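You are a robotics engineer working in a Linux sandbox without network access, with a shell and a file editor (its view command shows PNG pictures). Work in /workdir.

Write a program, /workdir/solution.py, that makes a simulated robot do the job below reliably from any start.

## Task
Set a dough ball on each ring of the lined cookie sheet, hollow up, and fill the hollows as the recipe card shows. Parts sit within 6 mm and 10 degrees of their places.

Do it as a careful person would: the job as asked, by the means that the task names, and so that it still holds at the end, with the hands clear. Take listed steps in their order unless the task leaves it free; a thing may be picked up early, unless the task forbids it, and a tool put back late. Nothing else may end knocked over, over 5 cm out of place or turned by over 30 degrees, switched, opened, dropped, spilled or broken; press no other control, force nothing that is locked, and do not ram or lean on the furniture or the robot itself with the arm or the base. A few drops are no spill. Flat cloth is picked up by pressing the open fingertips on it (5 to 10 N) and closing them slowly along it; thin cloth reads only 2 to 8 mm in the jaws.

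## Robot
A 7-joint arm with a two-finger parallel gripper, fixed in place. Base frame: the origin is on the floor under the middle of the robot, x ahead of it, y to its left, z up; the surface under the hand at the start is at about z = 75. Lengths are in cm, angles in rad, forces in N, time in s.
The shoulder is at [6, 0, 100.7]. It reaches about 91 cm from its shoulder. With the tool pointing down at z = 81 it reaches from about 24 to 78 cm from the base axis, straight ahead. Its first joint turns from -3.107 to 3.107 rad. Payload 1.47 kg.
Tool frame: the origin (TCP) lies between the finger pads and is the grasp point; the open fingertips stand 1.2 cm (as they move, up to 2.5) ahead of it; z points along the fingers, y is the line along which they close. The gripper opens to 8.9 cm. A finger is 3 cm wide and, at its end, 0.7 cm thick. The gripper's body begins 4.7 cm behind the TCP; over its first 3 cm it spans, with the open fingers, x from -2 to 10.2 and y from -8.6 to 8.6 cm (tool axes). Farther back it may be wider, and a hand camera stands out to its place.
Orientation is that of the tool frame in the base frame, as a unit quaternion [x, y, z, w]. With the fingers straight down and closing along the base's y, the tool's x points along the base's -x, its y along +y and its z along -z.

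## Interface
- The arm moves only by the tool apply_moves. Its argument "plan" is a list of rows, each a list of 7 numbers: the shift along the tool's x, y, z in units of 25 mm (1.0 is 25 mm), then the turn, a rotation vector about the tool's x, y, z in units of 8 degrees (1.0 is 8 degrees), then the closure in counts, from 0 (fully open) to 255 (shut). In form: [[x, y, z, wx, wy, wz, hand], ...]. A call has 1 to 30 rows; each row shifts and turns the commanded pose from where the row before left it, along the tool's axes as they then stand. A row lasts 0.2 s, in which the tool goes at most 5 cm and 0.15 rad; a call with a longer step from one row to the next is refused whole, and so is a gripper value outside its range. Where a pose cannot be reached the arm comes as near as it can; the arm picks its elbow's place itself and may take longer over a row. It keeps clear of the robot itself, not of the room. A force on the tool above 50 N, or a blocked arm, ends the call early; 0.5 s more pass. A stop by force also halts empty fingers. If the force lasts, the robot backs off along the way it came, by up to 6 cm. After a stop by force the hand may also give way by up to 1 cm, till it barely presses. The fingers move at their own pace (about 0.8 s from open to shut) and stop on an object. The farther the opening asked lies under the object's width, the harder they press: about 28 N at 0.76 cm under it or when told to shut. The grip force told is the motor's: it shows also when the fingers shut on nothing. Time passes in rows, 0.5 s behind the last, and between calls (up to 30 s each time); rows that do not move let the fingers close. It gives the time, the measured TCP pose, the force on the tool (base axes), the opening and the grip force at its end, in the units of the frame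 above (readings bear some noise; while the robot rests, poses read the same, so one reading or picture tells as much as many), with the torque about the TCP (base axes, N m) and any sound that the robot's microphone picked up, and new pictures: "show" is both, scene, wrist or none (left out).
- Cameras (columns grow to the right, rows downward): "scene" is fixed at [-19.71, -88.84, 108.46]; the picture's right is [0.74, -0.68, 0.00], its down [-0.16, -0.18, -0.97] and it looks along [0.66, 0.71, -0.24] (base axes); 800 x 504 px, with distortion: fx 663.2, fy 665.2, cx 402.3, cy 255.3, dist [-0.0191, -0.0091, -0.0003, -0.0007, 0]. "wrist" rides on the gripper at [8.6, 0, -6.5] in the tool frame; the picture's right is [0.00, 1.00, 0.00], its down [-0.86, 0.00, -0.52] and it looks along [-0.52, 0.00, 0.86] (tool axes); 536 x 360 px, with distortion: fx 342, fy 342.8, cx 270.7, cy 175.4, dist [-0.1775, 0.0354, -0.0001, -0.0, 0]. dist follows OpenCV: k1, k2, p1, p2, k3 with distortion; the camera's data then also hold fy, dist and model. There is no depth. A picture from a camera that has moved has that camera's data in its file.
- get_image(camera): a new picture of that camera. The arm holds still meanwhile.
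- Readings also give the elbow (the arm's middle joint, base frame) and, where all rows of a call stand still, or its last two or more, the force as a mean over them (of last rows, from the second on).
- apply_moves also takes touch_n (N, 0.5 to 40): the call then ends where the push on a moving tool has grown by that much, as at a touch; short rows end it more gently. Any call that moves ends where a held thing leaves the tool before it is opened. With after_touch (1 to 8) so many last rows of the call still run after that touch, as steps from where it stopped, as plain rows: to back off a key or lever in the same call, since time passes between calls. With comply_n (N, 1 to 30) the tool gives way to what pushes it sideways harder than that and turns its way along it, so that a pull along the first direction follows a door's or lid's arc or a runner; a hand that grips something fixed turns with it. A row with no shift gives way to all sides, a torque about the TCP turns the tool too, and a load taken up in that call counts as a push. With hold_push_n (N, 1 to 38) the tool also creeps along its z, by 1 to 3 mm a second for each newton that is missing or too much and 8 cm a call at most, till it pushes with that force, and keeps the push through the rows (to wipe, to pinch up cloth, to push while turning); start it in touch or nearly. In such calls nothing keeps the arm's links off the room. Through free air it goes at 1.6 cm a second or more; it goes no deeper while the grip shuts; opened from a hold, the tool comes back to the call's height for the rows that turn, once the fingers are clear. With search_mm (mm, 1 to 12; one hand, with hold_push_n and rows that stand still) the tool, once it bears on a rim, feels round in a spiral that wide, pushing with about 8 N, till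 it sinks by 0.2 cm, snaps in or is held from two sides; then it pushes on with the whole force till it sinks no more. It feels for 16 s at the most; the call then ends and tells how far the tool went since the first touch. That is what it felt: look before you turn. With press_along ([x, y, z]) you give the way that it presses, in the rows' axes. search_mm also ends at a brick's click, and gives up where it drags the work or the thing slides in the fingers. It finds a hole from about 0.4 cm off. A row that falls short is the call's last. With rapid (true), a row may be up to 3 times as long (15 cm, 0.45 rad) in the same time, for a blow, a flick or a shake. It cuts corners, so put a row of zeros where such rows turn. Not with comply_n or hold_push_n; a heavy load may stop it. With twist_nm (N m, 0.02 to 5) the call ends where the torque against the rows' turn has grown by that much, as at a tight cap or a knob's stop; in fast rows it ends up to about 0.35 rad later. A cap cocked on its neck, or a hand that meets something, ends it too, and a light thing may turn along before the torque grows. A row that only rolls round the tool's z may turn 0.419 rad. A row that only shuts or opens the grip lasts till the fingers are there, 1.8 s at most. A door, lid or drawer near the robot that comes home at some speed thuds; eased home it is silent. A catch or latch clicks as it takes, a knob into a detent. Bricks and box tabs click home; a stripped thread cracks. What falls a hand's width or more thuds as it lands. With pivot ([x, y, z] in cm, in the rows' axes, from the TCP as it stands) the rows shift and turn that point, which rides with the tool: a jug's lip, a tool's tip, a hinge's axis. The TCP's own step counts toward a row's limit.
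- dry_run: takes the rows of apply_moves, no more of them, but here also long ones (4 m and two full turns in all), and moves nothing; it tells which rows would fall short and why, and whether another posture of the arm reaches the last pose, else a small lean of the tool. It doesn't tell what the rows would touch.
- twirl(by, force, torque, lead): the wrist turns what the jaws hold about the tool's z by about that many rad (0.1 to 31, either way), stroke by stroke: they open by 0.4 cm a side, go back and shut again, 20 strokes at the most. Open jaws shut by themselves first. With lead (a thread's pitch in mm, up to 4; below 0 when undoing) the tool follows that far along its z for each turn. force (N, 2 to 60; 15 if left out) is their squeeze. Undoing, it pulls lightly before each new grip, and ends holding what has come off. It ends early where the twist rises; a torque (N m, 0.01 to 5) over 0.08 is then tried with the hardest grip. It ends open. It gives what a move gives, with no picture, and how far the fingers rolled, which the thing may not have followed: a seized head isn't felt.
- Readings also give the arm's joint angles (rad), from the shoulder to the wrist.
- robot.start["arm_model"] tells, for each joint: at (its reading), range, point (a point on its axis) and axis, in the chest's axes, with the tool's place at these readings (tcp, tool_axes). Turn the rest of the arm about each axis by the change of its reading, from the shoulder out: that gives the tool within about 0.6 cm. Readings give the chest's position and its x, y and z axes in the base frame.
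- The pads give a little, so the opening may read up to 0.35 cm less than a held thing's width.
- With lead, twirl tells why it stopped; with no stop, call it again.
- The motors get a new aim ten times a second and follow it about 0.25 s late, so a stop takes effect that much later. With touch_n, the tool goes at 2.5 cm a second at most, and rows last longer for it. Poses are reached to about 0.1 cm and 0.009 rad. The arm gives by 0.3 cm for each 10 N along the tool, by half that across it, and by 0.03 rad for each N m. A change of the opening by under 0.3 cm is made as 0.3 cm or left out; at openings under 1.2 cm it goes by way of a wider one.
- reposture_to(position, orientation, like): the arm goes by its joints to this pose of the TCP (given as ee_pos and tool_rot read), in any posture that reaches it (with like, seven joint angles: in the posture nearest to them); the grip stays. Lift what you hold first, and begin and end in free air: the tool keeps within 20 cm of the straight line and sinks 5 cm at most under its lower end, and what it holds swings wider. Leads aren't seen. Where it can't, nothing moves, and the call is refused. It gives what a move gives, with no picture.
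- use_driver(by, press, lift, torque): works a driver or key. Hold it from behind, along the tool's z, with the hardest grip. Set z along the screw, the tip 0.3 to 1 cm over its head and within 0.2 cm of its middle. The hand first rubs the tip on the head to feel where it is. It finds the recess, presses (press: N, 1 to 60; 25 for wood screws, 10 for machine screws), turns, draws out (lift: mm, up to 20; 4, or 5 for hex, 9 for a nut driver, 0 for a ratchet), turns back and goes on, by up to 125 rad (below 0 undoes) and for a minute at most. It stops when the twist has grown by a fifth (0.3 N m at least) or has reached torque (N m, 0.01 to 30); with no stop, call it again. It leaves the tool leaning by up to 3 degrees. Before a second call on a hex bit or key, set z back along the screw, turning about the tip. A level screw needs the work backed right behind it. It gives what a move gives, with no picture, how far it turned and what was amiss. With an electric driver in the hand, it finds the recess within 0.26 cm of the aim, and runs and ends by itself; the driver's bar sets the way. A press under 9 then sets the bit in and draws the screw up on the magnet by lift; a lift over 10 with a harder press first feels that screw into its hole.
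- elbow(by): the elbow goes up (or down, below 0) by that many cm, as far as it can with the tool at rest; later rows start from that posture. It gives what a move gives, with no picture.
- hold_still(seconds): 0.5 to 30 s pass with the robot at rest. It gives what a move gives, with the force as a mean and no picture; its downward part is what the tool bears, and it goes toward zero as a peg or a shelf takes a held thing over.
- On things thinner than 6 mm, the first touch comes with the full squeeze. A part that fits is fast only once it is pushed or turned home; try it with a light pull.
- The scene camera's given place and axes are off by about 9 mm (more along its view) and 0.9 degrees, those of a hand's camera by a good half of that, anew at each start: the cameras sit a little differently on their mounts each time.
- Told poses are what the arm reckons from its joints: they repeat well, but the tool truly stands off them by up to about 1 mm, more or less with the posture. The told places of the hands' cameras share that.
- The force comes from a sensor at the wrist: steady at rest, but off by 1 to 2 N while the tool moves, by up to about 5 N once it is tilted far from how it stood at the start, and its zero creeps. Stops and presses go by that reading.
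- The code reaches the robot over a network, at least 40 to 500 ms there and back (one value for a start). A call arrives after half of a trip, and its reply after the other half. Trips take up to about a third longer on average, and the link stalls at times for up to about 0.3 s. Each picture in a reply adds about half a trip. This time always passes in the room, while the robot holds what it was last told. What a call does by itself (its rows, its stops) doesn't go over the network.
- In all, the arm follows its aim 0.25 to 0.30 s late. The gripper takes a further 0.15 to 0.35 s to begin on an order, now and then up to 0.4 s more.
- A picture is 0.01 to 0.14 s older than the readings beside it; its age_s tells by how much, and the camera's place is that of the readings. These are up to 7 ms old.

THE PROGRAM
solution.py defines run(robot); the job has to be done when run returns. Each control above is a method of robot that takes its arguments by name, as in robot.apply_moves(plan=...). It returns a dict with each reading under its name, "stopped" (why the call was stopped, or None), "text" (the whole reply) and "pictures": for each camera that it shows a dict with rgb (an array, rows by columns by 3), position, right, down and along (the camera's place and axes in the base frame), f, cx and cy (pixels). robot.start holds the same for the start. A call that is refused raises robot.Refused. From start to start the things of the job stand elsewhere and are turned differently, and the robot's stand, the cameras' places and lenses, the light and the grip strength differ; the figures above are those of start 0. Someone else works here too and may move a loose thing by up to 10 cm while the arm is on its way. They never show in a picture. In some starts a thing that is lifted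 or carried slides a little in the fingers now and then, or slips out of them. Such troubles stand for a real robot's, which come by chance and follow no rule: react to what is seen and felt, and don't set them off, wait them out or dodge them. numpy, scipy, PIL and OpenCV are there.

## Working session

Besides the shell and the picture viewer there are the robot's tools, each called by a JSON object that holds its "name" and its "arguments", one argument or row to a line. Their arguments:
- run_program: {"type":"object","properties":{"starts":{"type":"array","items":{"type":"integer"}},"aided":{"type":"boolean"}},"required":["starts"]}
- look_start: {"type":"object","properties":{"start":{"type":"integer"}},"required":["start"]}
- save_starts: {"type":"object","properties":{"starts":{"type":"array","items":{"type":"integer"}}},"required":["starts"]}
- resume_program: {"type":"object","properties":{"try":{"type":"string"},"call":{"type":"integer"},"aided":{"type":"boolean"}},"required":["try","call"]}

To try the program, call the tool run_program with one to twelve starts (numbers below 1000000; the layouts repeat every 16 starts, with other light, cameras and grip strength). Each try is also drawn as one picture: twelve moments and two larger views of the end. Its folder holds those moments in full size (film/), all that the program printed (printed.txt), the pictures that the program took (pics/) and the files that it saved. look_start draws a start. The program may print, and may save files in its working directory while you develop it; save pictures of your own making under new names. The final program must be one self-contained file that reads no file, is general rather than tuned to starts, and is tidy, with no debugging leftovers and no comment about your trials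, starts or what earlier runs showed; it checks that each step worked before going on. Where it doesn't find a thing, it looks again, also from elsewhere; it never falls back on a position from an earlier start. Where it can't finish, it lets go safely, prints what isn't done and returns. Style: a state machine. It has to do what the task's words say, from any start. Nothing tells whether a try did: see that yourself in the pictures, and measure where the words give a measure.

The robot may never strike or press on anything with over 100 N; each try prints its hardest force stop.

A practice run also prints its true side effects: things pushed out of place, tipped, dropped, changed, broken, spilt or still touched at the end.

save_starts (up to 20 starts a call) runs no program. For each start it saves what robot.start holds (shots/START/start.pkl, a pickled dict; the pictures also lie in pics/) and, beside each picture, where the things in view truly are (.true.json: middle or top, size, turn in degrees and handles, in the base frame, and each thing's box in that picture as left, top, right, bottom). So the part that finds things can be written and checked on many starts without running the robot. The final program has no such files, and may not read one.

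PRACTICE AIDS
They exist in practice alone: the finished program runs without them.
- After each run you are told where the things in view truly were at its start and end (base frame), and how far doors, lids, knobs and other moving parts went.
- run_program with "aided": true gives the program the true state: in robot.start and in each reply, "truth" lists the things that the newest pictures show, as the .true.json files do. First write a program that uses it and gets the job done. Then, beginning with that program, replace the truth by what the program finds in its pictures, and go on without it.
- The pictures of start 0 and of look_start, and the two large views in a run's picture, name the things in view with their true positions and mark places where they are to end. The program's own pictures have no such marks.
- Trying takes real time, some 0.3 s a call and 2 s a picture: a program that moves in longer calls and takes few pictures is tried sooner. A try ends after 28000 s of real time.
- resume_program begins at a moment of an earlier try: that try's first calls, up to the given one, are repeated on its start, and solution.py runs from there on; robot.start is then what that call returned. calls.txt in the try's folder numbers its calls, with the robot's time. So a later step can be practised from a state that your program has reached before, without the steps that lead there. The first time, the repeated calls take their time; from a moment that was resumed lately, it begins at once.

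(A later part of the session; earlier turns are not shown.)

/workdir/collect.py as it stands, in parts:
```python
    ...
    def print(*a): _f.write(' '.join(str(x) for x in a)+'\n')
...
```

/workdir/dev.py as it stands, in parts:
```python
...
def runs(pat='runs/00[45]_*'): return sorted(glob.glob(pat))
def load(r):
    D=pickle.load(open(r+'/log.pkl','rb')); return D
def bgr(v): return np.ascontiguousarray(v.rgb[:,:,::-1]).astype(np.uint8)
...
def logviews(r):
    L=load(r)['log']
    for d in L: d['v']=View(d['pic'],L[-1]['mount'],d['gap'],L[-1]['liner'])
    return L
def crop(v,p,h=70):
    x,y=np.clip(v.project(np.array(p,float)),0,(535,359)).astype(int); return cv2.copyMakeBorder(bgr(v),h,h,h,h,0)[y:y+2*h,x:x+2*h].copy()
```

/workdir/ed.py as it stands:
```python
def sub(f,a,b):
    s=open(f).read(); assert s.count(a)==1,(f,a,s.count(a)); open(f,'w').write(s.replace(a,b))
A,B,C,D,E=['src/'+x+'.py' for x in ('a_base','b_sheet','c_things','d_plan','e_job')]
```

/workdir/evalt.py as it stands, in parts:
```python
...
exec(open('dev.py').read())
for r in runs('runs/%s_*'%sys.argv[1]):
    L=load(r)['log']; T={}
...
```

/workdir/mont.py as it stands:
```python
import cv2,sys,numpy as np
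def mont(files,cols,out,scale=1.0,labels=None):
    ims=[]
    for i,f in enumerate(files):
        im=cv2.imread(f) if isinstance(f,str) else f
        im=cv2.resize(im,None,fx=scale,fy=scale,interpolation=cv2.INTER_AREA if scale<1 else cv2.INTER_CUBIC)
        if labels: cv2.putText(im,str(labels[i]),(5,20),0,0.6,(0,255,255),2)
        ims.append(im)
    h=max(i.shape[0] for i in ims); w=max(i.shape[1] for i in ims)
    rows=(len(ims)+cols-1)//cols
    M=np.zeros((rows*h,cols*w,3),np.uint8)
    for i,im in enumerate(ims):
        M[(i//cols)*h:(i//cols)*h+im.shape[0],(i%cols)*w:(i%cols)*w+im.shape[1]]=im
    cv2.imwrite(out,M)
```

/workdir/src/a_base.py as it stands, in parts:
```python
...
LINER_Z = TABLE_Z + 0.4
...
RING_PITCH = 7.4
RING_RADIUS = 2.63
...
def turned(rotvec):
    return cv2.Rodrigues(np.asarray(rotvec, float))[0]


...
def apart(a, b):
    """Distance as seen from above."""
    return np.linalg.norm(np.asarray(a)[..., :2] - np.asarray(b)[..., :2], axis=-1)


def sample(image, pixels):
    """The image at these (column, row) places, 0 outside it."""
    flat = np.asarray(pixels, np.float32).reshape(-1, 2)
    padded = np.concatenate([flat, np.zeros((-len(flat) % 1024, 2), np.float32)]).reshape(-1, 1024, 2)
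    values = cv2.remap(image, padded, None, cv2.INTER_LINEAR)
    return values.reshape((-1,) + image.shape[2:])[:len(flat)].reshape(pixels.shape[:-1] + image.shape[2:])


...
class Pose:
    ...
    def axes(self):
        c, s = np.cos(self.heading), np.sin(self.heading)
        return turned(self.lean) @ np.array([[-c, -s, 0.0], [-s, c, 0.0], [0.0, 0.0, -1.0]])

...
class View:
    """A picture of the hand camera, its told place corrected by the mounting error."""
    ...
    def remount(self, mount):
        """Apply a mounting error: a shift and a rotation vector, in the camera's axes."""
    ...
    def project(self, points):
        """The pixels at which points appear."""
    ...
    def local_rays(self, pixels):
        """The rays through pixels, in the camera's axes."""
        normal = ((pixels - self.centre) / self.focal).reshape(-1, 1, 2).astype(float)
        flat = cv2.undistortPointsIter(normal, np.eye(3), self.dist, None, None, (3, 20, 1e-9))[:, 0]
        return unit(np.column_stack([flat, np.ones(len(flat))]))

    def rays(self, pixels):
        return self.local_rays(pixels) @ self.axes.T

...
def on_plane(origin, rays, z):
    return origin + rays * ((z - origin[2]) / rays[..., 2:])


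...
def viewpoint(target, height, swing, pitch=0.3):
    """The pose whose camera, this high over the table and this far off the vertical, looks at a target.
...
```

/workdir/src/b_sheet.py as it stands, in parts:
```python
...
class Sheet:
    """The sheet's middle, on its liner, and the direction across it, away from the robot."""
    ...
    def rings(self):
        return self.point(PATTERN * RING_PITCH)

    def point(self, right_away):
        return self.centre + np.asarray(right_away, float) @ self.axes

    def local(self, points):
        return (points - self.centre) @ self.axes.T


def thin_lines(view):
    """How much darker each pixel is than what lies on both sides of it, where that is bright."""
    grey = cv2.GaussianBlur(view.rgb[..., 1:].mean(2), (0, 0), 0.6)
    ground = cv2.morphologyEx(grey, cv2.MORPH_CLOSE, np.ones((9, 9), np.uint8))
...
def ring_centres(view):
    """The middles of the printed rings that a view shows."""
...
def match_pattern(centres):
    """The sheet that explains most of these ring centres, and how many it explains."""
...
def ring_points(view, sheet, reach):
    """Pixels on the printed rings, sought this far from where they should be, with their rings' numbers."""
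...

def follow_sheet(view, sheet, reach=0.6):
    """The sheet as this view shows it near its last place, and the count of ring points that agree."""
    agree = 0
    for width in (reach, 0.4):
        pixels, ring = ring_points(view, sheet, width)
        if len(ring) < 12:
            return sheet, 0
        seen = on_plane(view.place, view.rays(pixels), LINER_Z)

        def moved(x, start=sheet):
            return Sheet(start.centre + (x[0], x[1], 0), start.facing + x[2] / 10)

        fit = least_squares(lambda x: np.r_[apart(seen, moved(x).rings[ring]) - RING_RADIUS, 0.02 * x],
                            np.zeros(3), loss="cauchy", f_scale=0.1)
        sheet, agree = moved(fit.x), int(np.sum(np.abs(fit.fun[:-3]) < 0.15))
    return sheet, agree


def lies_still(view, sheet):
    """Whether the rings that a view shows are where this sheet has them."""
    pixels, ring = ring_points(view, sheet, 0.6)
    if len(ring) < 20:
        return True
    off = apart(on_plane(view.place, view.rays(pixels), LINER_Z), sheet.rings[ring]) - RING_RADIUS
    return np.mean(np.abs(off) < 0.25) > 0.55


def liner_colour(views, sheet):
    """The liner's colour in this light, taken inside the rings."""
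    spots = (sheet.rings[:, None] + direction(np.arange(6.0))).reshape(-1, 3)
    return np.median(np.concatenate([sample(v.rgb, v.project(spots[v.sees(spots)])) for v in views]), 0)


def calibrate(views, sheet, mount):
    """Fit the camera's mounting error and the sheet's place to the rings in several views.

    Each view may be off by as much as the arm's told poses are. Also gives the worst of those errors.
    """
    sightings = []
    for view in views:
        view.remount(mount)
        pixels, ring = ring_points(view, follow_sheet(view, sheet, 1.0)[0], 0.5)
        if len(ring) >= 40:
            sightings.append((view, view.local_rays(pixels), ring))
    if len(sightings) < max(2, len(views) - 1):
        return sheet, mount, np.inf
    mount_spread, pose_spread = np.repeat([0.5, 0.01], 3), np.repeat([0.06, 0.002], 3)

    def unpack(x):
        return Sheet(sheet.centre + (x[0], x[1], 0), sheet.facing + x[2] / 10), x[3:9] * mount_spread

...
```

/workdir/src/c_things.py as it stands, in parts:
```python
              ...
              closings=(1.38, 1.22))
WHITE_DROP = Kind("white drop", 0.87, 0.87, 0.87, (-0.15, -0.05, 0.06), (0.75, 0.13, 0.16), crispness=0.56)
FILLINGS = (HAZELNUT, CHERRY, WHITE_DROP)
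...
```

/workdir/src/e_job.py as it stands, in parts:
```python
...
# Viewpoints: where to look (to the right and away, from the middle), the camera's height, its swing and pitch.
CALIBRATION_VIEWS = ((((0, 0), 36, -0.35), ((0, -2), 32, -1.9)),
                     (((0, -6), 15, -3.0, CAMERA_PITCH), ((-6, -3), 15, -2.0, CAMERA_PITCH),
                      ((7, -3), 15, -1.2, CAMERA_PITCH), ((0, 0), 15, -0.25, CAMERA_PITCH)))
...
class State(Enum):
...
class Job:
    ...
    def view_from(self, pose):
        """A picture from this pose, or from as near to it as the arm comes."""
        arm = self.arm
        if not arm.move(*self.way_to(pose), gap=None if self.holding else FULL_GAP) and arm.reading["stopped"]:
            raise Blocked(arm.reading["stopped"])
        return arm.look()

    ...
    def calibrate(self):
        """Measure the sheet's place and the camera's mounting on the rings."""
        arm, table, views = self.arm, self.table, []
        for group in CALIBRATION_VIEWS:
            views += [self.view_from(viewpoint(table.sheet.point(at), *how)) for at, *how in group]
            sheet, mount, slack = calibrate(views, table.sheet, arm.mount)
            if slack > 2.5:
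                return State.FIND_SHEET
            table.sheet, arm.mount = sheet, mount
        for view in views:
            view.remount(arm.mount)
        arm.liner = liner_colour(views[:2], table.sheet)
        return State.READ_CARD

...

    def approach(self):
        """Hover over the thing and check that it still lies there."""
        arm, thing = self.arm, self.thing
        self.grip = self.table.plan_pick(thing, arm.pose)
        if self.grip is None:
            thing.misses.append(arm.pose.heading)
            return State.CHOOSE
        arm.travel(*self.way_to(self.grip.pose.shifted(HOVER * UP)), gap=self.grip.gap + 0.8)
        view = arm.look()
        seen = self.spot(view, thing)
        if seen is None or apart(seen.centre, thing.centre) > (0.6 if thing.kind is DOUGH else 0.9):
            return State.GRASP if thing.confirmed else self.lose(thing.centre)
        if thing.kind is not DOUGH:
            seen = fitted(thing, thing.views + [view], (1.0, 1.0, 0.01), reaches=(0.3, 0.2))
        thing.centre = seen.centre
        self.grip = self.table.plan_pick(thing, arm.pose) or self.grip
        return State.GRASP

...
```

View /workdir/v.png

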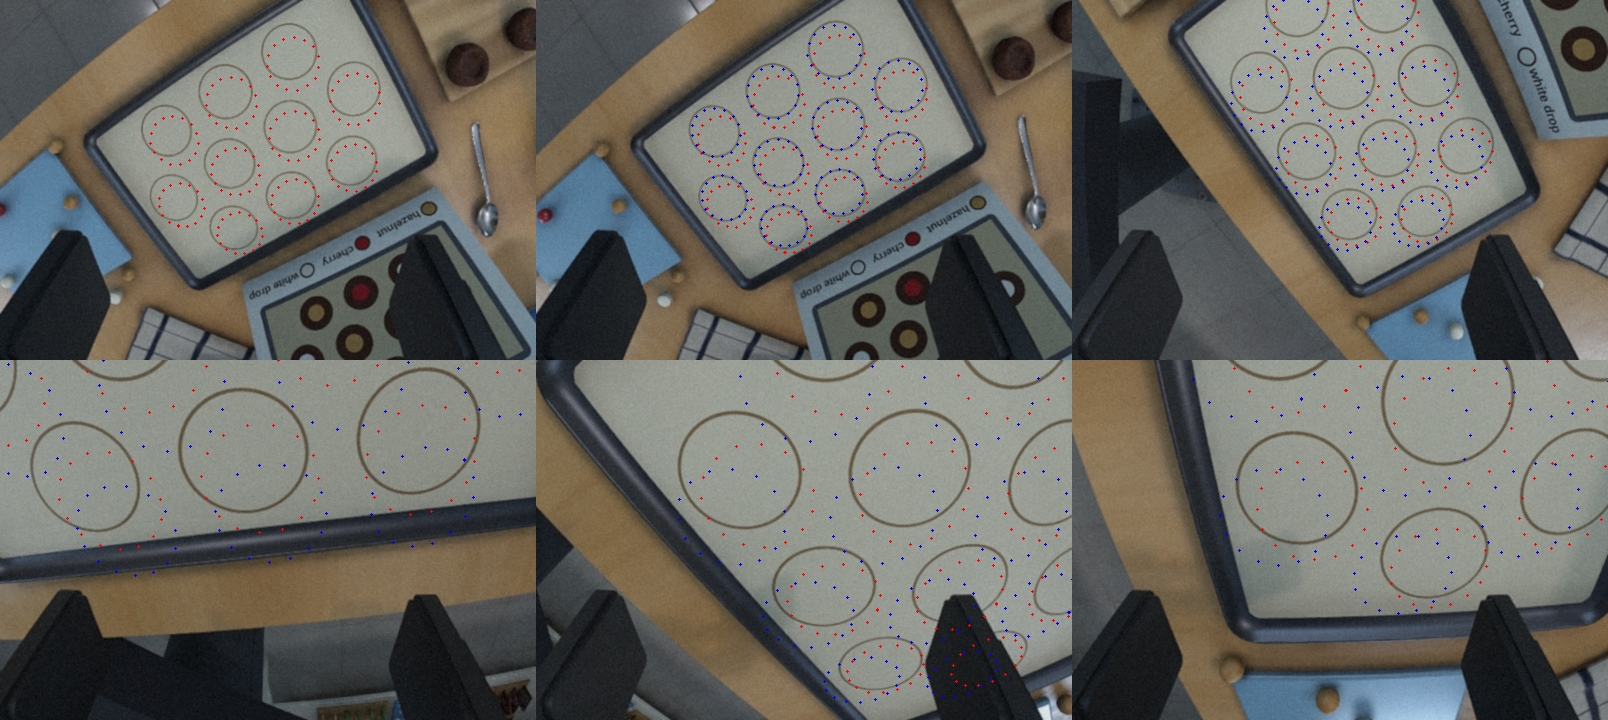

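```bash
cd /workdir && python - <<'P'
from ed import *
s=open(B).read()
a=s.index('def follow_sheet'); b=s.index('def lies_still')
s=s[:a]+'''def follow_sheet(view, sheet):
    """The sheet as this view shows it, within half a pitch of where it is expected."""
    shifts = (ring_centres(view)[:, None] - sheet.rings).reshape(-1, 3)
    shifts = shifts[np.linalg.norm(shifts, axis=1) < RING_PITCH / 2]
    if len(shifts):
        agreeing = apart(shifts[:, None], shifts) < 0.7
        sheet = Sheet(sheet.centre + shifts[agreeing[agreeing.sum(1).argmax()]].mean(0), sheet.facing)
    for reach in (0.8, 0.4):
        pixels, ring = ring_points(view, sheet, reach)
        if len(ring) < 12:
            break
        seen = on_plane(view.place, view.rays(pixels), LINER_Z)
        fit = least_squares(lambda x: np.r_[apart(seen, sheet.moved(x).rings[ring]) - RING_RADIUS, 0.02 * x],
                            np.zeros(3), loss="cauchy", f_scale=0.1)
        sheet = sheet.moved(fit.x)
    return sheet


'''+s[b:]
open(B,'w').write(s)
sub(B,'''    def local(self, points):
        return (points - self.centre) @ self.axes.T
''','''    def local(self, points):
        return (points - self.centre) @ self.axes.T

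    def moved(self, by):
        """The sheet shifted along x and y and turned; the turn is told as a length, 10 cm from the middle."""
        return Sheet(self.centre + (by[0], by[1], 0), self.facing + by[2] / 10)
''')
sub(B,"follow_sheet(view, sheet, 1.0)[0]","follow_sheet(view, sheet)")
sub(B,"return Sheet(sheet.centre + (x[0], x[1], 0), sheet.facing + x[2] / 10), x[3:9] * mount_spread","return sheet.moved(x[:3]), x[3:9] * mount_spread")
sub(E,'''        arm, table, views = self.arm, self.table, []
        for group in CALIBRATION_VIEWS:
            views += [self.view_from(viewpoint(table.sheet.point(at), *how)) for at, *how in group]
            sheet, mount, slack = calibrate(views, table.sheet, arm.mount)
            if slack > 2.5:
                return State.FIND_SHEET
            table.sheet, arm.mount = sheet, mount
        for view in views:
            view.remount(arm.mount)
        arm.liner = liner_colour(views[:2], table.sheet)
''','''        arm, sheet, mount, views = self.arm, self.table.sheet, self.arm.mount, []
        tries = self.visits[State.CALIBRATE] - 1
        for group in CALIBRATION_VIEWS:
            views += [self.view_from(viewpoint(sheet.point(at), height + tries, swing - 0.15 * tries, pitch))
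                      for at, height, swing, pitch in group]
            sheet, mount, slack = calibrate(views, sheet, mount)
            if slack > 2.5 + tries:
                return State.FIND_SHEET
        for view in views:
            view.remount(mount)
        self.table.sheet, arm.mount, arm.liner = sheet, mount, liner_colour(views[:2], sheet)
''')
sub(E,"CALIBRATION_VIEWS = ((((0, 0), 36, -0.35), ((0, -2), 32, -1.9)),","CALIBRATION_VIEWS = ((((0, 0), 36, -0.35, 0.3), ((0, -2), 32, -1.9, 0.3)),")
P
cat > t.py <<'P'
exec(open('dev.py').read())
rng=np.random.default_rng(0)
from concurrent.futures import ProcessPoolExecutor
def one(r):
    L=load(r)['log']; out=[]
    tr=[t for d in L for t in (d['truth'] or []) if 'sheet' in t['name']][0]
    fs=[d for d in L if d['tag']=='find_sheet'][1]; cs=[d for d in L if d['tag']=='calibrate'][:6]
    for k in range(4):
        e=np.r_[rng.normal(0,.6,3),rng.normal(0,.01,3)]*(k>0)
        def mk(d):
            p=dict(d['pic']); ax=np.column_stack([p[k] for k in ('right','down','along')])
            p['position']=np.array(p['position'])+ax@e[:3]; ax=ax@turned(e[3:])
            for i,k in enumerate(('right','down','along')): p[k]=ax[:,i]
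            return View(p,np.zeros(6),d['gap'],np.ones(3))
        sheet,count=match_pattern(ring_centres(mk(fs))); V=[mk(d) for d in cs]
        sheet,m,s1=calibrate(V[:2],sheet,np.zeros(6)); sheet,m,s2=calibrate(V,sheet,m)
        out.append('%.1f %.1f %.1f e%.2f'%(count,s1,s2,apart(sheet.centre,tr['centre'])))
        if k==0: m0=m
    return r[5:]+' '+' | '.join(out)+' '+str(m0[:3].round(1))
with ProcessPoolExecutor(8) as ex:
    for o in ex.map(one,runs('runs/02[12]_*')): print(o)
P
nproc; OMP_NUM_THREADS=1 python t.py
```

```text
2
021_start12 10.0 0.4 0.6 e0.06 | 9.8 0.6 0.6 e0.06 | 9.8 0.5 0.5 e0.07 | 10.0 0.5 0.6 e0.06 [ 0.6  0.  -0. ]
021_start2 10.0 0.3 0.5 e0.09 | 9.8 0.4 0.6 e0.09 | 9.7 0.3 0.6 e0.09 | 10.0 0.4 0.6 e0.09 [ 0.3 -0.1  0.1]
021_start5 9.0 0.3 0.4 e0.02 | 8.9 0.4 0.5 e0.02 | 8.8 0.3 0.4 e0.01 | 8.9 0.4 0.5 e0.02 [ 0.1 -0.2 -0.1]
021_start6 9.9 1.1 2.2 e0.16 | 10.0 1.2 2.1 e0.15 | 9.9 1.1 2.1 e0.16 | 9.9 1.1 2.2 e0.15 [ 0.  -0.2 -0.6]
021_start8 9.9 0.1 0.4 e0.10 | 9.9 0.2 0.4 e0.11 | 10.0 0.2 0.4 e0.10 | 9.9 0.2 0.4 e0.11 [ 0.4  0.1 -0.5]
021_start9 9.7 0.4 0.4 e0.07 | 9.9 0.2 0.4 e0.07 | 10.0 0.3 0.5 e0.07 | 9.7 0.3 0.5 e0.07 [ 0.4 -0.1 -1.2]
022_start32 9.5 0.5 0.4 e0.11 | 9.8 0.3 0.4 e0.11 | 9.9 0.4 0.4 e0.11 | 9.6 0.5 0.4 e0.11 [-0.1 -0.3 -1.4]
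022_start33 9.7 0.2 0.4 e0.07 | 9.2 0.3 0.5 e0.07 | 9.2 0.4 0.4 e0.07 | 9.6 0.3 0.5 e0.07 [0.7 0.9 1.3]
022_start35 9.6 0.4 0.3 e0.05 | 9.6 0.4 0.4 e0.05 | 9.1 0.2 0.6 e0.06 | 9.6 0.3 0.5 e0.05 [-0.5  0.3 -1.1]
022_start36 9.0 0.3 0.5 e0.08 | 9.0 0.4 0.5 e0.08 | 8.9 0.3 0.8 e0.09 | 9.0 0.5 0.6 e0.08 [-0.1 -0.1  0. ]
022_start39 9.8 0.6 0.7 e0.11 | 9.8 0.6 0.7 e0.11 | 9.4 0.7 1.0 e0.10 | 9.9 0.6 0.8 e0.11 [-0.   0.6 -0.7]
022_start42 9.8 0.3 0.6 e0.11 | 9.9 0.2 0.6 e0.11 | 9.7 0.5 0.6 e0.10 | 9.9 0.4 0.6 e0.10 [ 0.2  0.3 -0.7]
022_start43 10.0 0.4 0.7 e0.10 | 10.0 0.4 0.8 e0.10 | 9.9 0.5 0.9 e0.09 | 10.0 0.5 0.9 e0.09 [-0.1  0.6  0.1]
022_start45 9.7 0.2 0.7 e0.06 | 9.7 0.2 0.8 e0.06 | 10.0 0.2 0.8 e0.07 | 9.7 0.5 0.7 e0.07 [-0.1 -0.6  0.7]
022_start46 9.9 0.4 0.4 e0.06 | 9.9 0.5 0.4 e0.06 | 9.7 0.5 0.5 e0.06 | 9.9 0.5 0.4 e0.06 [-0.1  0.  -0.2]
022_start47 9.9 0.2 0.4 e0.11 | 9.9 0.2 0.4 e0.11 | 10.0 0.3 0.4 e0.11 | 9.9 0.2 0.5 e0.11 [ 0.4 -0.5  0.3]
```

```bash
cd /workdir && cat > t.py <<'P'
exec(open('dev.py').read())
import copy
for r in runs('runs/02[12]_*'):
    L=load(r)['log']
    fs=[d for d in L if d['tag']=='find_sheet'][1]; cs=[d for d in L if d['tag']=='calibrate'][:6]
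    mk=lambda d: View(d['pic'],np.zeros(6),d['gap'],np.ones(3))
    sheet,count=match_pattern(ring_centres(mk(fs))); V=[mk(d) for d in cs]
    sheet,m,s1=calibrate(V[:2],sheet,np.zeros(6)); sheet,m,s2=calibrate(V,sheet,m)
    S=[]
    for v in V:
        v.remount(m); px,ring=ring_points(v,follow_sheet(v,sheet),.5); S.append((v,px,ring))
    f0,d0,c0=V[0].focal.copy(),V[0].dist.copy(),V[0].centre.copy()
    def errors(x,free):
        sh=sheet.moved(x[:3]); out=[x[3:]]; y=x[9:13]*free
        for (v,px,ring),sl in zip(S,x[13:].reshape(-1,6)*np.repeat([.06,.002],3)):
            v.focal=f0*(1+.02*y[0]); v.dist=d0+np.array([.03*y[1],0,0,0,0])
            t=x[3:9]*np.repeat([.5,.01],3)+sl
            seen=on_plane(v.told_place+v.told_axes@t[:3],v.local_rays(px)@(v.told_axes@turned(t[3:])).T,LINER_Z+.3*y[2])
            out.append(np.arcsinh((apart(seen,sh.rings[ring])-RING_RADIUS)/.03))
        return np.concatenate(out)
    o=[]
    for free in ([0,0,0,0],[1,0,0,0],[1,1,0,0],[0,0,1,0]):
        f=least_squares(errors,np.r_[np.zeros(3),m/np.repeat([.5,.01],3),np.zeros(40)],args=(np.array(free),))
        o.append('%.0f s%.1f %s'%(f.cost,np.abs(f.x[13:]).max(),(f.x[9:12]*[.02,.03,.3])[np.array(free[:3])>0].round(3)))
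    print(r[5:],f0,c0,d0[:2],' | '.join(o))
P
OMP_NUM_THREADS=1 python t.py
```

```text
021_start12 [342.  342.8] [270.7 175.4] [-0.177  0.035] 20 s0.6 [] | 20 s0.5 [0.001] | 20 s0.6 [ 0.002 -0.001] | 20 s0.6 [0.037]
021_start2 [342.  342.8] [270.7 175.4] [-0.177  0.035] 19 s0.5 [] | 19 s0.5 [0.001] | 18 s0.5 [ 0.002 -0.001] | 19 s0.5 [0.05]
021_start5 [342.  342.8] [270.7 175.4] [-0.177  0.035] 19 s0.4 [] | 19 s0.5 [0.001] | 19 s0.6 [ 0.001 -0.001] | 19 s0.4 [0.016]
021_start6 [342.  342.8] [270.7 175.4] [-0.177  0.035] 33 s2.1 [] | 33 s2.1 [0.] | 33 s2.1 [ 0.001 -0.001] | 33 s2.1 [-0.185]
021_start8 [342.  342.8] [270.7 175.4] [-0.177  0.035] 18 s0.4 [] | 18 s0.4 [0.001] | 18 s0.4 [ 0.001 -0.001] | 18 s0.4 [-0.041]
021_start9 [342.  342.8] [270.7 175.4] [-0.177  0.035] 24 s0.4 [] | 24 s0.4 [0.] | 24 s0.4 [ 0.001 -0.   ] | 24 s0.4 [-0.141]
022_start32 [342.  342.8] [270.7 175.4] [-0.177  0.035] 25 s0.4 [] | 25 s0.4 [0.001] | 25 s0.4 [ 0.001 -0.   ] | 25 s0.4 [-0.139]
022_start33 [342.  342.8] [270.7 175.4] [-0.177  0.035] 28 s0.4 [] | 28 s0.4 [0.001] | 27 s0.5 [ 0.002 -0.001] | 28 s0.4 [0.075]
022_start35 [342.  342.8] [270.7 175.4] [-0.177  0.035] 21 s0.3 [] | 21 s0.4 [0.001] | 21 s0.5 [ 0.001 -0.   ] | 21 s0.4 [-0.149]
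022_start36 [342.  342.8] [270.7 175.4] [-0.177  0.035] 23 s0.5 [] | 23 s0.7 [0.001] | 23 s0.7 [ 0.001 -0.   ] | 23 s0.5 [-0.059]
022_start39 [342.  342.8] [270.7 175.4] [-0.177  0.035] 22 s0.7 [] | 22 s0.7 [0.001] | 22 s0.7 [ 0.001 -0.   ] | 22 s0.7 [-0.116]
022_start42 [342.  342.8] [270.7 175.4] [-0.177  0.035] 24 s0.6 [] | 24 s0.6 [0.001] | 23 s0.6 [ 0.001 -0.   ] | 24 s0.6 [-0.124]
022_start43 [342.  342.8] [270.7 175.4] [-0.177  0.035] 20 s0.7 [] | 20 s0.8 [0.001] | 20 s0.8 [ 0.002 -0.001] | 20 s0.7 [-0.013]
022_start45 [342.  342.8] [270.7 175.4] [-0.177  0.035] 19 s0.7 [] | 19 s0.8 [0.001] | 19 s0.8 [ 0.001 -0.   ] | 19 s0.8 [0.121]
022_start46 [342.  342.8] [270.7 175.4] [-0.177  0.035] 18 s0.4 [] | 18 s0.4 [0.001] | 18 s0.4 [ 0.001 -0.   ] | 18 s0.4 [-0.021]
022_start47 [342.  342.8] [270.7 175.4] [-0.177  0.035] 19 s0.4 [] | 18 s0.4 [0.001] | 18 s0.4 [ 0.002 -0.001] | 19 s0.4 [0.08]
```

```bash
cd /workdir && cat > t.py <<'P'
exec(open('dev.py').read())
import scipy.optimize as so
_ls=least_squares
def least_squares(f,x,**k):
    r=_ls(f,x,**k)
    if len(x)>40: print(r.x[9:].reshape(-1,6).round(1))
    return r
for r in ['runs/021_start6','runs/022_start39']:
    L=load(r)['log']
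    fs=[d for d in L if d['tag']=='find_sheet'][1]; cs=[d for d in L if d['tag']=='calibrate'][:6]
    mk=lambda d: View(d['pic'],np.zeros(6),d['gap'],np.ones(3))
    sheet,count=match_pattern(ring_centres(mk(fs))); V=[mk(d) for d in cs]
    sheet,m,s1=calibrate(V[:2],sheet,np.zeros(6)); sheet,m,s2=calibrate(V,sheet,m)
    print([d['pic'].get('age_s') for d in cs],[v.place.round(1) for v in V])
P
OMP_NUM_THREADS=1 python t.py
```

```text
[[ 0.1 -0.6 -0.  -1.1  0.4 -0.5]
 [ 0.2 -0.3 -0.4  0.9  0.3  0.1]
 [-0.2  0.2 -0.4  1.7 -0.7 -0.5]
 [-0.1  0.2 -0.1  1.5 -0.   0.6]
 [ 0.1  0.6  0.3 -0.7  0.6  0.5]
 [-0.  -0.3  0.5 -2.2 -0.5 -0.2]]
[0.047, 0.039, 0.032, 0.026, 0.033, 0.031] [array([ 39.8, -19. , 111.5]), array([ 48. , -21.2, 107.5]), array([ 44.9, -28.7,  90.3]), array([ 47.5, -14.2,  90.3]), array([ 44.1, -24.7,  90.4]), array([ 39.1, -19.1,  90.4])]
[[ 0.   0.2  0.   0.1  0.7  0. ]
 [ 0.1 -0.2  0.   0.2 -0.2 -0.3]
 [-0.   0.2  0.3 -0.2 -0.2  0.1]
 [ 0.   0.2 -0.4 -0.  -0.5 -0.2]
 [ 0.1 -0.2  0.   0.1  0.1  0.1]
 [-0.3 -0.1 -0.1  0.   0.2  0.2]]
[0.019, 0.048, 0.019, 0.032, 0.049, 0.039] [array([ 36.7, -19.5, 111.8]), array([ 43.7, -21.6, 107.8]), array([ 40.7, -28.8,  90.8]), array([ 43.9, -15.3,  90.8]), array([ 40.1, -25.8,  90.9]), array([ 36.4, -19.9,  90.9])]
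```

```bash
cd /workdir && python - <<'P'
from ed import *
sub(E,"if slack > 2.5 + tries:","if slack > 4.0:")
P
awk '/^#10[0-3] /{p=1} /^#12[0-9] /{p=0} p' runs/022_start45/dbg.txt | sed -E 's/ [hcw]\([^)]*\)//g' | cut -c1-190;echo; awk '/^#21[0-9] /{p=1} /^#29[0-9] /{p=0} p' runs/022_start45/dbg.txt | sed -E 's/ [hcw]\([^)]*\)//g'| cut -c1-190
```

```text
#212 t=437 SET_DOWN -> CHECK (0.0s) 
#214 t=439 CHECK -> CHOOSE (0.0s) dough ball [50.92 33.85 76.6 ] uv [-7.39  6.47] tilt 0 goal [-7.4  6.4] off 0.06 err [-0.08  0.05  0.  ] tilt 0
#216 t=444 APPROACH -> GRASP (0.1s) dough ball [14.52 41.57 76.92] uv [-38.58 -13.82] tilt 35 goal [-3.7 -0. ] off 37.52 err [-0.08 -0.03  0.12] tilt 29 | swing -5.90 lean 0.00 gap 5.7 offs 
     #217 apply 5 ee [14.5  41.59 81.88] F [-0.6, -0.1, 0.3] gap 5.68 sq 0.0  
     #218 apply 17 ee [14.56 41.61 78.6 ] F [0.1, 0.0, 0.2] gap 5.68 sq 0.0  
     #219 apply 1 ee [14.55 41.6  78.63] F [-0.5, 0.0, 0.5] gap 4.04 sq 2.1  
     #220 apply 1 ee [14.53 41.61 78.65] F [-0.2, 0.1, 0.0] gap 4.8 sq 0.1  
     #221 apply 1 ee [14.53 41.6  78.66] F [-0.1, -0.3, 0.7] gap 4.04 sq 4.0 stopped in row 1: the held thing left the tool; the commanded pose is  
     #222 apply 1 ee [14.53 41.6  78.67] F [-0.4, -0.5, 1.1] gap 3.96 sq 2.6  
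     #223 apply 1 ee [14.53 41.6  78.67] F [-0.3, -0.3, 0.9] gap 3.96 sq 2.5  
#223 t=457 GRASP -> CARRY (0.0s) 
     #224 apply 7 ee [14.52 41.55 82.35] F [0.1, -0.1, -0.3] gap 3.96 sq 2.1  
     #225 apply 23 ee [33.8  33.04 82.32] F [-0.2, -0.1, 0.2] gap 3.84 sq 0.2 stopped in row 13: the held thing left the tool; the commanded pose is 
     #226 apply 1 ee [33.81 33.05 82.32] F [0.2, 0.2, 0.4] gap 3.84 sq 0.0  
     #227 apply 1 ee [33.81 33.05 82.32] F [-0.1, 0.2, 0.0] gap 3.84 sq 0.2  
     #228 apply 1 ee [33.81 33.05 82.32] F [-0.1, -0.1, 0.1] gap 3.52 sq 0.0  
     #229 apply 1 ee [33.81 33.05 82.32] F [-0.2, 0.0, 0.1] gap 3.52 sq 0.1  
#229 t=467 CARRY -> SEARCH (0.1s)  | swing -2.78 lean 0.16 gap 5.7 offs [0.   0.   1.75] cost 3.34
#240 t=493 SEARCH -> CHOOSE (2.3s) d(7.4,-6.4,76.60) d(11.0,0.0,76.60) d(-44.1,-3.6,77.20) d(-45.0,4.5,77.20) d(7.4,6.4,76.60) d(3.7,-0.0,76.60) d(-0.0,6.4,76.60) d(0.0,-6.3,76.60) d(-25.2,-
#242 t=499 APPROACH -> GRASP (0.1s) dough ball [28.19 36.4  77.2 ] uv [-25.26  -7.81] tilt 0 goal [-3.7 -0. ] off 22.93 err [-0.11 -0.    0.  ] tilt 0 | swing -4.86 lean 0.00 gap 5.7 offs [0
     #243 apply 5 ee [28.23 36.39 82.2 ] F [-0.3, 0.0, -0.1] gap 5.76 sq 0.0  
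     #244 apply 17 ee [28.2  36.4  78.91] F [0.0, 0.0, 0.1] gap 5.76 sq 0.2  
     #245 apply 1 ee [28.21 36.42 78.95] F [-0.3, 0.3, 0.5] gap 3.96 sq 2.0  
     #246 apply 1 ee [28.21 36.41 78.95] F [-0.1, 0.4, 0.7] gap 3.96 sq 2.0  
#246 t=509 GRASP -> CARRY (0.0s) 
     #247 apply 6 ee [28.22 36.34 82.29] F [-0.2, 0.1, -0.5] gap 3.96 sq 1.8  
     #248 apply 14 ee [48.94 26.63 82.34] F [-0.2, 0.0, -0.6] gap 3.96 sq 1.5  
#249 t=514 CARRY -> SET_DOWN (0.1s)  | swing -4.38 lean 0.00 gap 5.7 offs [0.   0.   1.75] cost 0.00
     #250 apply 1 ee [48.94 26.63 82.31] F [-0.4, 0.2, -0.1] gap 3.96 sq 1.8  
     #251 apply 10 ee [48.91 26.61 79.26] F [-0.4, 0.2, -0.1] gap 3.96 sq 1.7  
     #252 apply 10 ee [48.96 26.63 78.32] F [-0.5, 0.1, 1.0] gap 3.96 sq 1.8  
     #253 apply 1 ee [48.96 26.63 78.31] F [-0.4, 0.2, 0.3] gap 5.72 sq 0.0  
     #254 apply 4 ee [48.94 26.64 80.84] F [-0.2, 0.2, -0.7] gap 5.72 sq 0.1  
#254 t=525 SET_DOWN -> CHECK (0.0s) 
#256 t=526 CHECK -> CHOOSE (0.0s) dough ball [48.97 26.59 76.6 ] uv [-3.63 -0.04] tilt 0 goal [-3.7 -0. ] off 0.09 err [-0.03 -0.01  0.  ] tilt 0
#258 t=531 APPROACH -> GRASP (0.1s) dough ball [17.85 52.66 77.2 ] uv [-44.07  -3.63] tilt 0 goal [-7.4 -6.4] off 36.78 err [-0.05 -0.04  0.  ] tilt 0 | swing -5.18 lean 0.00 gap 5.7 offs [0
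     #259 apply 5 ee [17.87 52.64 82.15] F [-0.4, 0.2, 0.3] gap 5.72 sq 0.2  
     #260 apply 16 ee [17.9  52.65 78.93] F [-0.1, 0.0, 0.1] gap 5.72 sq 0.0  
     #261 apply 1 ee [17.89 52.65 78.98] F [-0.2, -0.2, 0.9] gap 3.96 sq 3.1  
     #262 apply 1 ee [17.89 52.65 78.98] F [-0.2, 0.1, 1.2] gap 3.96 sq 2.1  
#262 t=540 GRASP -> CARRY (0.0s) 
     #263 apply 6 ee [17.94 52.66 82.27] F [-0.3, 0.2, 0.0] gap 3.84 sq 0.0  
     #264 apply 1 ee [17.93 52.66 82.22] F [-0.5, 0.4, -0.4] gap 3.84 sq 0.0 stopped in row 1: the held thing left the tool; the commanded pose is  
     #265 apply 1 ee [17.93 52.66 82.22] F [-0.3, 0.6, 0.0] gap 3.84 sq 0.1  
     #266 apply 1 ee [17.93 52.66 82.22] F [-0.1, 0.3, -0.1] gap 3.52 sq 0.0  
     #267 apply 1 ee [17.93 52.66 82.22] F [0.0, 0.0, 0.0] gap 3.52 sq 0.1  
     #268 apply 1 ee [17.93 52.65 82.22] F [-0.3, 0.2, -0.2] gap 3.52 sq 0.2  
     #269 apply 1 ee [17.93 52.65 82.22] F [-0.5, 0.2, -0.2] gap 3.52 sq 0.1  
     #270 apply 1 ee [17.93 52.65 82.22] F [-0.3, 0.2, -0.3] gap 3.24 sq 0.0  
     #271 apply 1 ee [17.93 52.66 82.22] F [-0.2, 0.4, -0.4] gap 3.24 sq 0.1  
#271 t=551 CARRY -> SEARCH (0.0s)  | swing -3.42 lean 0.00 gap 5.7 offs [0.   0.   1.75] cost 0.04
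#282 t=578 SEARCH -> CHOOSE (1.5s) d(7.4,-6.4,76.60) d(11.0,0.0,76.60) d(7.4,6.4,76.60) d(3.7,-0.0,76.60) d(-0.0,6.4,76.60) d(0.0,-6.3,76.60) d(-3.6,-0.0,76.60) d(-7.4,6.5,76.60) d(-44.2,-3.
#284 t=582 APPROACH -> GRASP (0.1s) dough ball [17.83 52.77 77.2 ] uv [-44.17  -3.57] tilt 0 goal [-7.4 -6.4] off 36.88 err [-0.07 -0.03  0.  ] tilt 0 | swing -4.70 lean 0.00 gap 5.7 offs [0
     #285 apply 5 ee [17.84 52.79 82.2 ] F [-0.3, 0.1, -0.1] gap 5.68 sq 0.0  
     #286 apply 17 ee [17.83 52.8  78.9 ] F [-0.3, 0.4, 0.2] gap 5.68 sq 0.0  
     #287 apply 1 ee [17.82 52.79 78.94] F [-0.5, -0.1, -0.1] gap 4.8 sq 0.1 stopped in row 1: the held thing left the tool; the commanded pose is  
     #288 apply 1 ee [17.81 52.78 78.97] F [-0.5, 0.2, 0.2] gap 3.96 sq 2.1  
     #289 apply 1 ee [17.81 52.78 78.97] F [-0.3, 0.2, 0.1] gap 3.96 sq 2.3  
#289 t=594 GRASP -> CARRY (0.0s) 
     #290 apply 6 ee [17.82 52.75 82.33] F [-0.3, 0.1, -0.5] gap 3.96 sq 2.3  
     #291 apply 23 ee [41.75 24.76 82.4 ] F [-0.4, 0.2, -0.6] gap 3.96 sq 2.0  
```

```bash
cd /workdir && cat > ends.py <<'P'
import sys
exec(open('dev.py').read())
ims=[]
for r in runs('runs/%s_*'%sys.argv[1]):
    L=logviews(r); ins=[d for d in L if d['tag']=='inspect'][-5:]
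    if not ins: continue
    S=Sheet(*L[-1]['info']['sheet']); v=ins[0]['v']
    u,n=np.meshgrid(np.arange(-15,15,.1),np.arange(10,-10,-.1)); P=S.point(np.stack([u,n],-1)); P[...,2]=78
    im=np.ascontiguousarray(sample(bgr(v),v.project(P))); cv2.putText(im,r[5:],(2,12),0,.4,(0,255,255),1); ims.append(im)
while len(ims)%4: ims.append(ims[0]*0)
cv2.imwrite('v.png',np.vstack([np.hstack(ims[i:i+4]) for i in range(0,len(ims),4)]))
P
python ends.py '02[12]'
```

```text
(no output)
```

View /workdir/v.png

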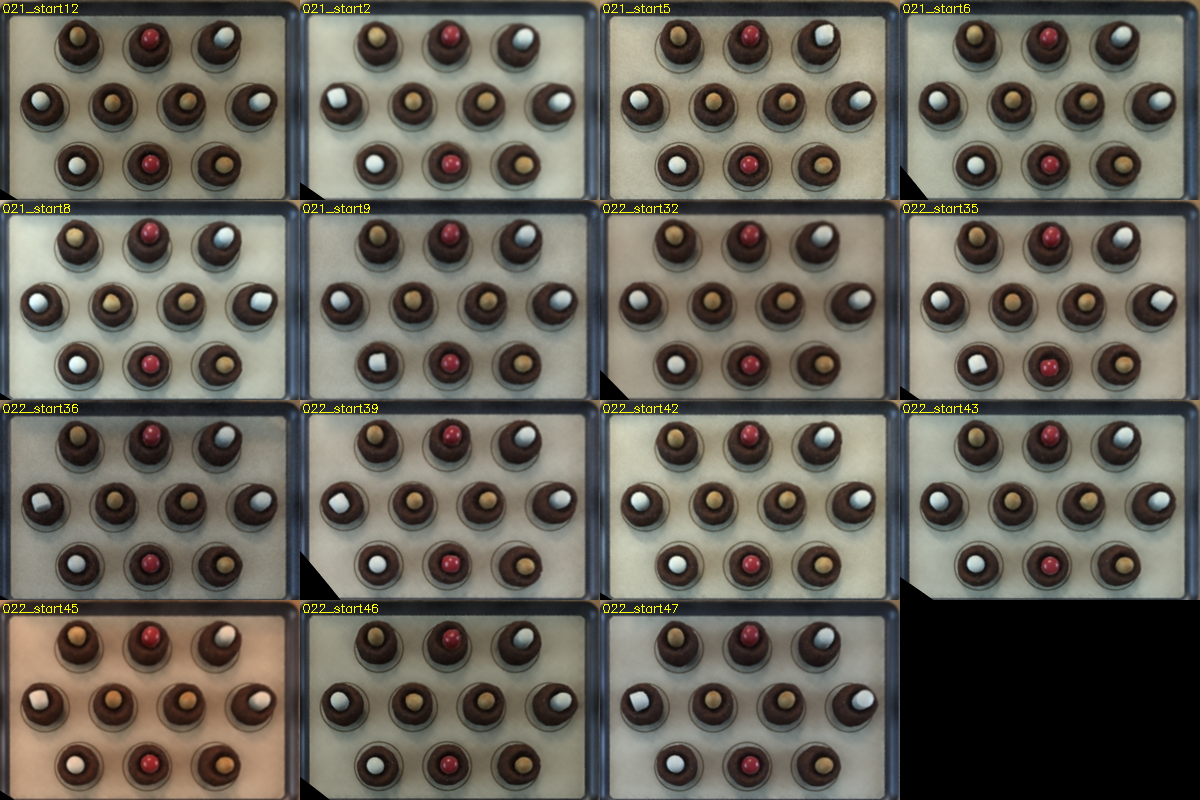

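```bash
cd /workdir && cat > t.py <<'P'
exec(open('dev.py').read())
rows=[]
for r in ['runs/021_start2','runs/021_start8','runs/022_start35','runs/022_start36','runs/022_start47']:
    L=logviews(r); row=[]
    for i,d in enumerate(L):
        t=d['info']['thing']
        if t and t[0]=='white drop' and d['tag'] in('approach','check'):
            c=[x for x in d['truth'] if 'white' in x['name'] and np.linalg.norm(x['centre']-t[1])<1.5]
            im=cv2.resize(crop(d['v'],t[1],40),(160,160),interpolation=cv2.INTER_CUBIC)
            cv2.putText(im,d['tag'][:2]+(' t%s z%s'%(c[0]['tilt'],c[0]['centre'][2]) if c else ''),(2,12),0,.45,(0,255,255),1); row.append(im)
            if c: last=c[0]
    rows.append(np.hstack((row+[row[0]*0]*8)[:8]))
print(last)
cv2.imwrite('v.png',np.vstack(rows))
P
python t.py
```

```text
{'name': 'white chocolate drop', 'centre': [37.4, 34.1, 78.0], 'size': [1.7, 1.6, 1.5], 'yaw': -119.0, 'tilt': 92, 'foot_top_z': [76.9, 79.0]}
```

View /workdir/v.png

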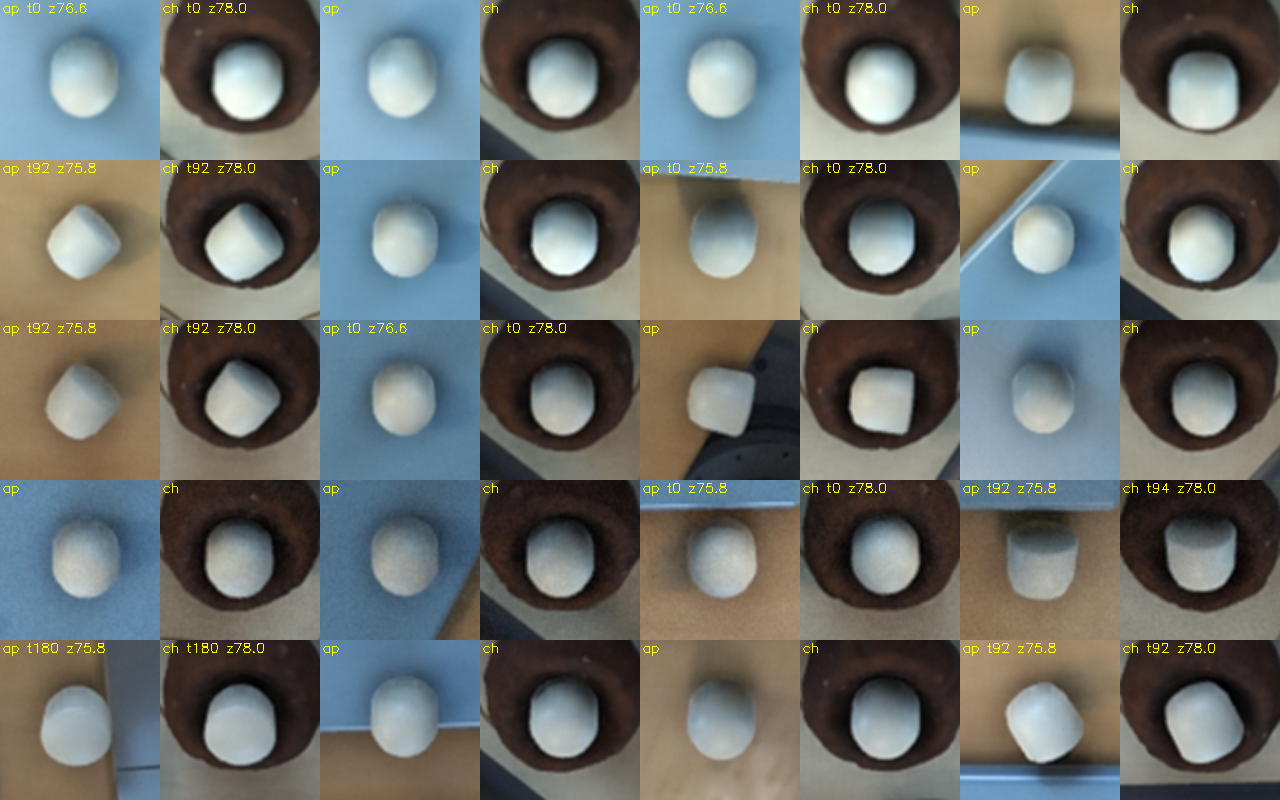

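```bash
cd /workdir && ls shots | tr '\n' ' '; ls start0 start0/pics; python - <<'P'
import json,glob,pickle,collections
f=glob.glob('start0/pics/*scene*.json'); print(f)
for g in f: print(open(g).read()[:600])
for s in sorted(glob.glob('shots/*'),key=lambda x:int(x.split('/')[1])):
    T={}
    for g in glob.glob(s+'/pics/*.true.json'):
        J=json.load(open(g)); 
        L=J if isinstance(J,list) else J.get('things',J)
        for t in L: T[(t['name'],tuple(t.get('centre') or t.get('middle') or ()))]=t
    if s.endswith('/0'):
        seen=set()
        for t in T.values():
            if t['name'] not in seen: seen.add(t['name']); print(t)
        if not isinstance(J,list): print({k:v for k,v in J.items() if k!='things'})
    print(s,' '.join('%s%s@%.1f'%(t['name'][0],t.get('tilt'),t['centre'][2]) for t in T.values() if t['name'][0] in 'hcw'))
P
```

```text
0 1 10 11 12 13 14 15 2 3 4 5 6 7 8 9 start0:
pics

start0/pics:
000_scene.json
000_scene.png
000_wrist.json
000_wrist.png
['start0/pics/000_scene.json']
{"position": [-19.71, -88.84, 108.46], "right": [0.737, -0.6759, 0.0], "down": [-0.1641, -0.1789, -0.9701], "along": [0.6557, 0.7149, -0.2428], "f": 663.2, "cx": 402.3, "cy": 255.3, "fy": 665.2, "dist": [-0.0191, -0.0091, -0.0003, -0.0007, 0], "model": "radial", "age_s": 0.06}
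{'name': 'lined cookie sheet', 'centre': [41.3, -20.1, 75.7], 'size': [32.0, 22.0, 1.4], 'yaw': -92.0, 'tilt': 0, 'foot_top_z': [75.0, 76.4], 'box': [281, 283, 528, 377]}
{'name': 'thumbprint dough ball', 'centre': [29.9, 28.6, 76.6], 'size': [4.3, 4.3, 2.4], 'yaw': 84.0, 'tilt': 19, 'foot_top_z': [74.7, 78.6], 'box': [167, 262, 191, 281]}
{'name': 'hazelnut', 'centre': [42.7, -42.2, 76.6], 'size': [1.6, 1.5, 1.7], 'yaw': -172.0, 'tilt': 0, 'foot_top_z': [75.8, 77.5], 'box': [520, 348, 534, 363]}
{'name': 'candied cherry', 'centre': [41.7, -52.0, 76.6], 'size': [1.8, 1.7, 1.6], 'yaw': -68.0, 'tilt': 0, 'foot_top_z': [75.8, 77.4], 'box': [584, 373, 600, 390]}
{'name': 'white chocolate drop', 'centre': [46.0, -56.3, 76.6], 'size': [1.7, 1.6, 1.5], 'yaw': -74.0, 'tilt': 0, 'foot_top_z': [75.8, 77.3], 'box': [639, 374, 655, 391]}
{'time_s': 0.0}
shots/0 h0@76.6 c0@76.6 w0@76.6 w0@76.6 h97@75.7
shots/1 h0@76.6 c0@76.6 w0@75.8 w0@76.6 h0@75.8
shots/2 h0@76.6 c99@75.8 w0@76.6 w0@76.6 h0@76.6
shots/3 h0@75.8 c79@75.8 w92@75.8 w0@76.6 h0@75.8
shots/4 h0@76.6 c180@75.8 w92@75.8 w0@75.8 h0@76.6
shots/5 h0@75.8 c0@76.6 w0@76.6 w92@75.8 h0@76.6 c0@75.8
shots/6 h0@76.6 c0@75.8 w0@75.8 w0@76.6 h125@75.7
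shots/7 h0@76.6 c79@75.8 w92@75.8 w0@76.6 h0@75.8
shots/8 h97@75.7 c180@75.8 w92@75.8 w0@75.8 h97@75.7 c0@76.6
shots/9 h0@76.6 c0@75.8 w92@75.8 w0@75.8 h0@75.8
shots/10 h0@76.6 c0@76.6 w0@76.6 w0@76.6 h0@76.6
shots/11 h0@76.6 c0@76.6 w0@75.8 w0@75.8 h0@75.8
shots/12 h0@75.8 c0@75.8 w0@75.8 w0@76.6 h0@76.6
shots/13 h38@75.9 c0@76.6 w0@75.8 w0@75.8 h0@76.6
shots/14 h0@75.8 c0@75.8 w0@75.8 w0@76.6 h0@76.6
shots/15 h0@76.6 c0@75.8 w92@75.8 w180@75.8 h0@76.6
```

View /workdir/start0/pics/000_scene.png

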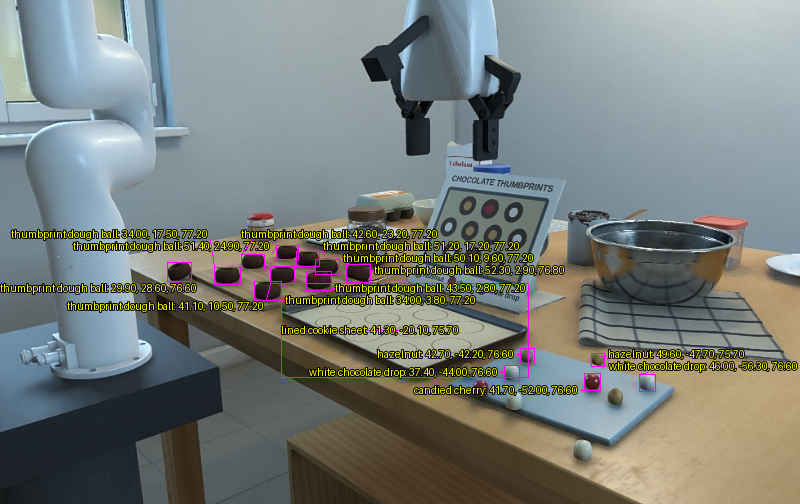

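```bash
cd /workdir && cat > t.py <<'P'
exec(open('dev.py').read())
import collections
G=collections.defaultdict(list); ends=collections.defaultdict(list)
for r in runs('runs/02[12]_*'):
    L=logviews(r)
    for i,d in enumerate(L):
        t=d['info']['thing']
        if t and t[0]!='dough ball' and d['tag'] in('approach','check'):
            c=[x for x in d['truth'] if t[0].split()[0] in x['name'] and np.linalg.norm(np.array(x['centre'])-t[1])<1.5]
            if not c: continue
            if d['tag']=='approach':
                t0=c[0]['tilt']
                im=cv2.resize(crop(d['v'],t[1],26),(156,156),interpolation=cv2.INTER_CUBIC)
                cv2.putText(im,'t%s'%t0,(2,12),0,.45,(0,255,255),1); G[t[0],t0>0].append(im)
            else: ends[t[0]].append('%s>%s'%(t0,c[0]['tilt']))
for k,v in ends.items(): print(k,' '.join(v))
rows=[np.hstack((G[k,b]+[G[k,b][0]*0]*8)[:8]) for k in('hazelnut','cherry') for b in (False,True)]
cv2.imwrite('v.png',np.vstack(rows))
P
python t.py
```

```text
white drop 0>0 0>0 0>0 0>0 0>0 92>92 0>0 0>0 92>92 0>0 0>0 92>92 0>0 0>0 92>92 0>0 0>0 92>94 0>0 92>92 0>0 0>0 0>0 0>0 0>0 0>0 0>0 0>0 180>180 92>92
hazelnut 0>0 0>0 0>0 0>0 0>0 0>0 0>0 125>125 97>97 97>97 0>0 0>0 0>0 97>97 0>0 0>0 0>0 0>0 0>0 0>0 0>0 0>0 0>0 0>0 0>0 38>19 19>0 0>0 0>0 0>0 0>0
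cherry 0>0 99>99 0>0 0>0 180>180 0>0 0>0 0>0 79>97 180>180 79>99 99>99 0>0 0>0 0>0 0>0 0>0
```

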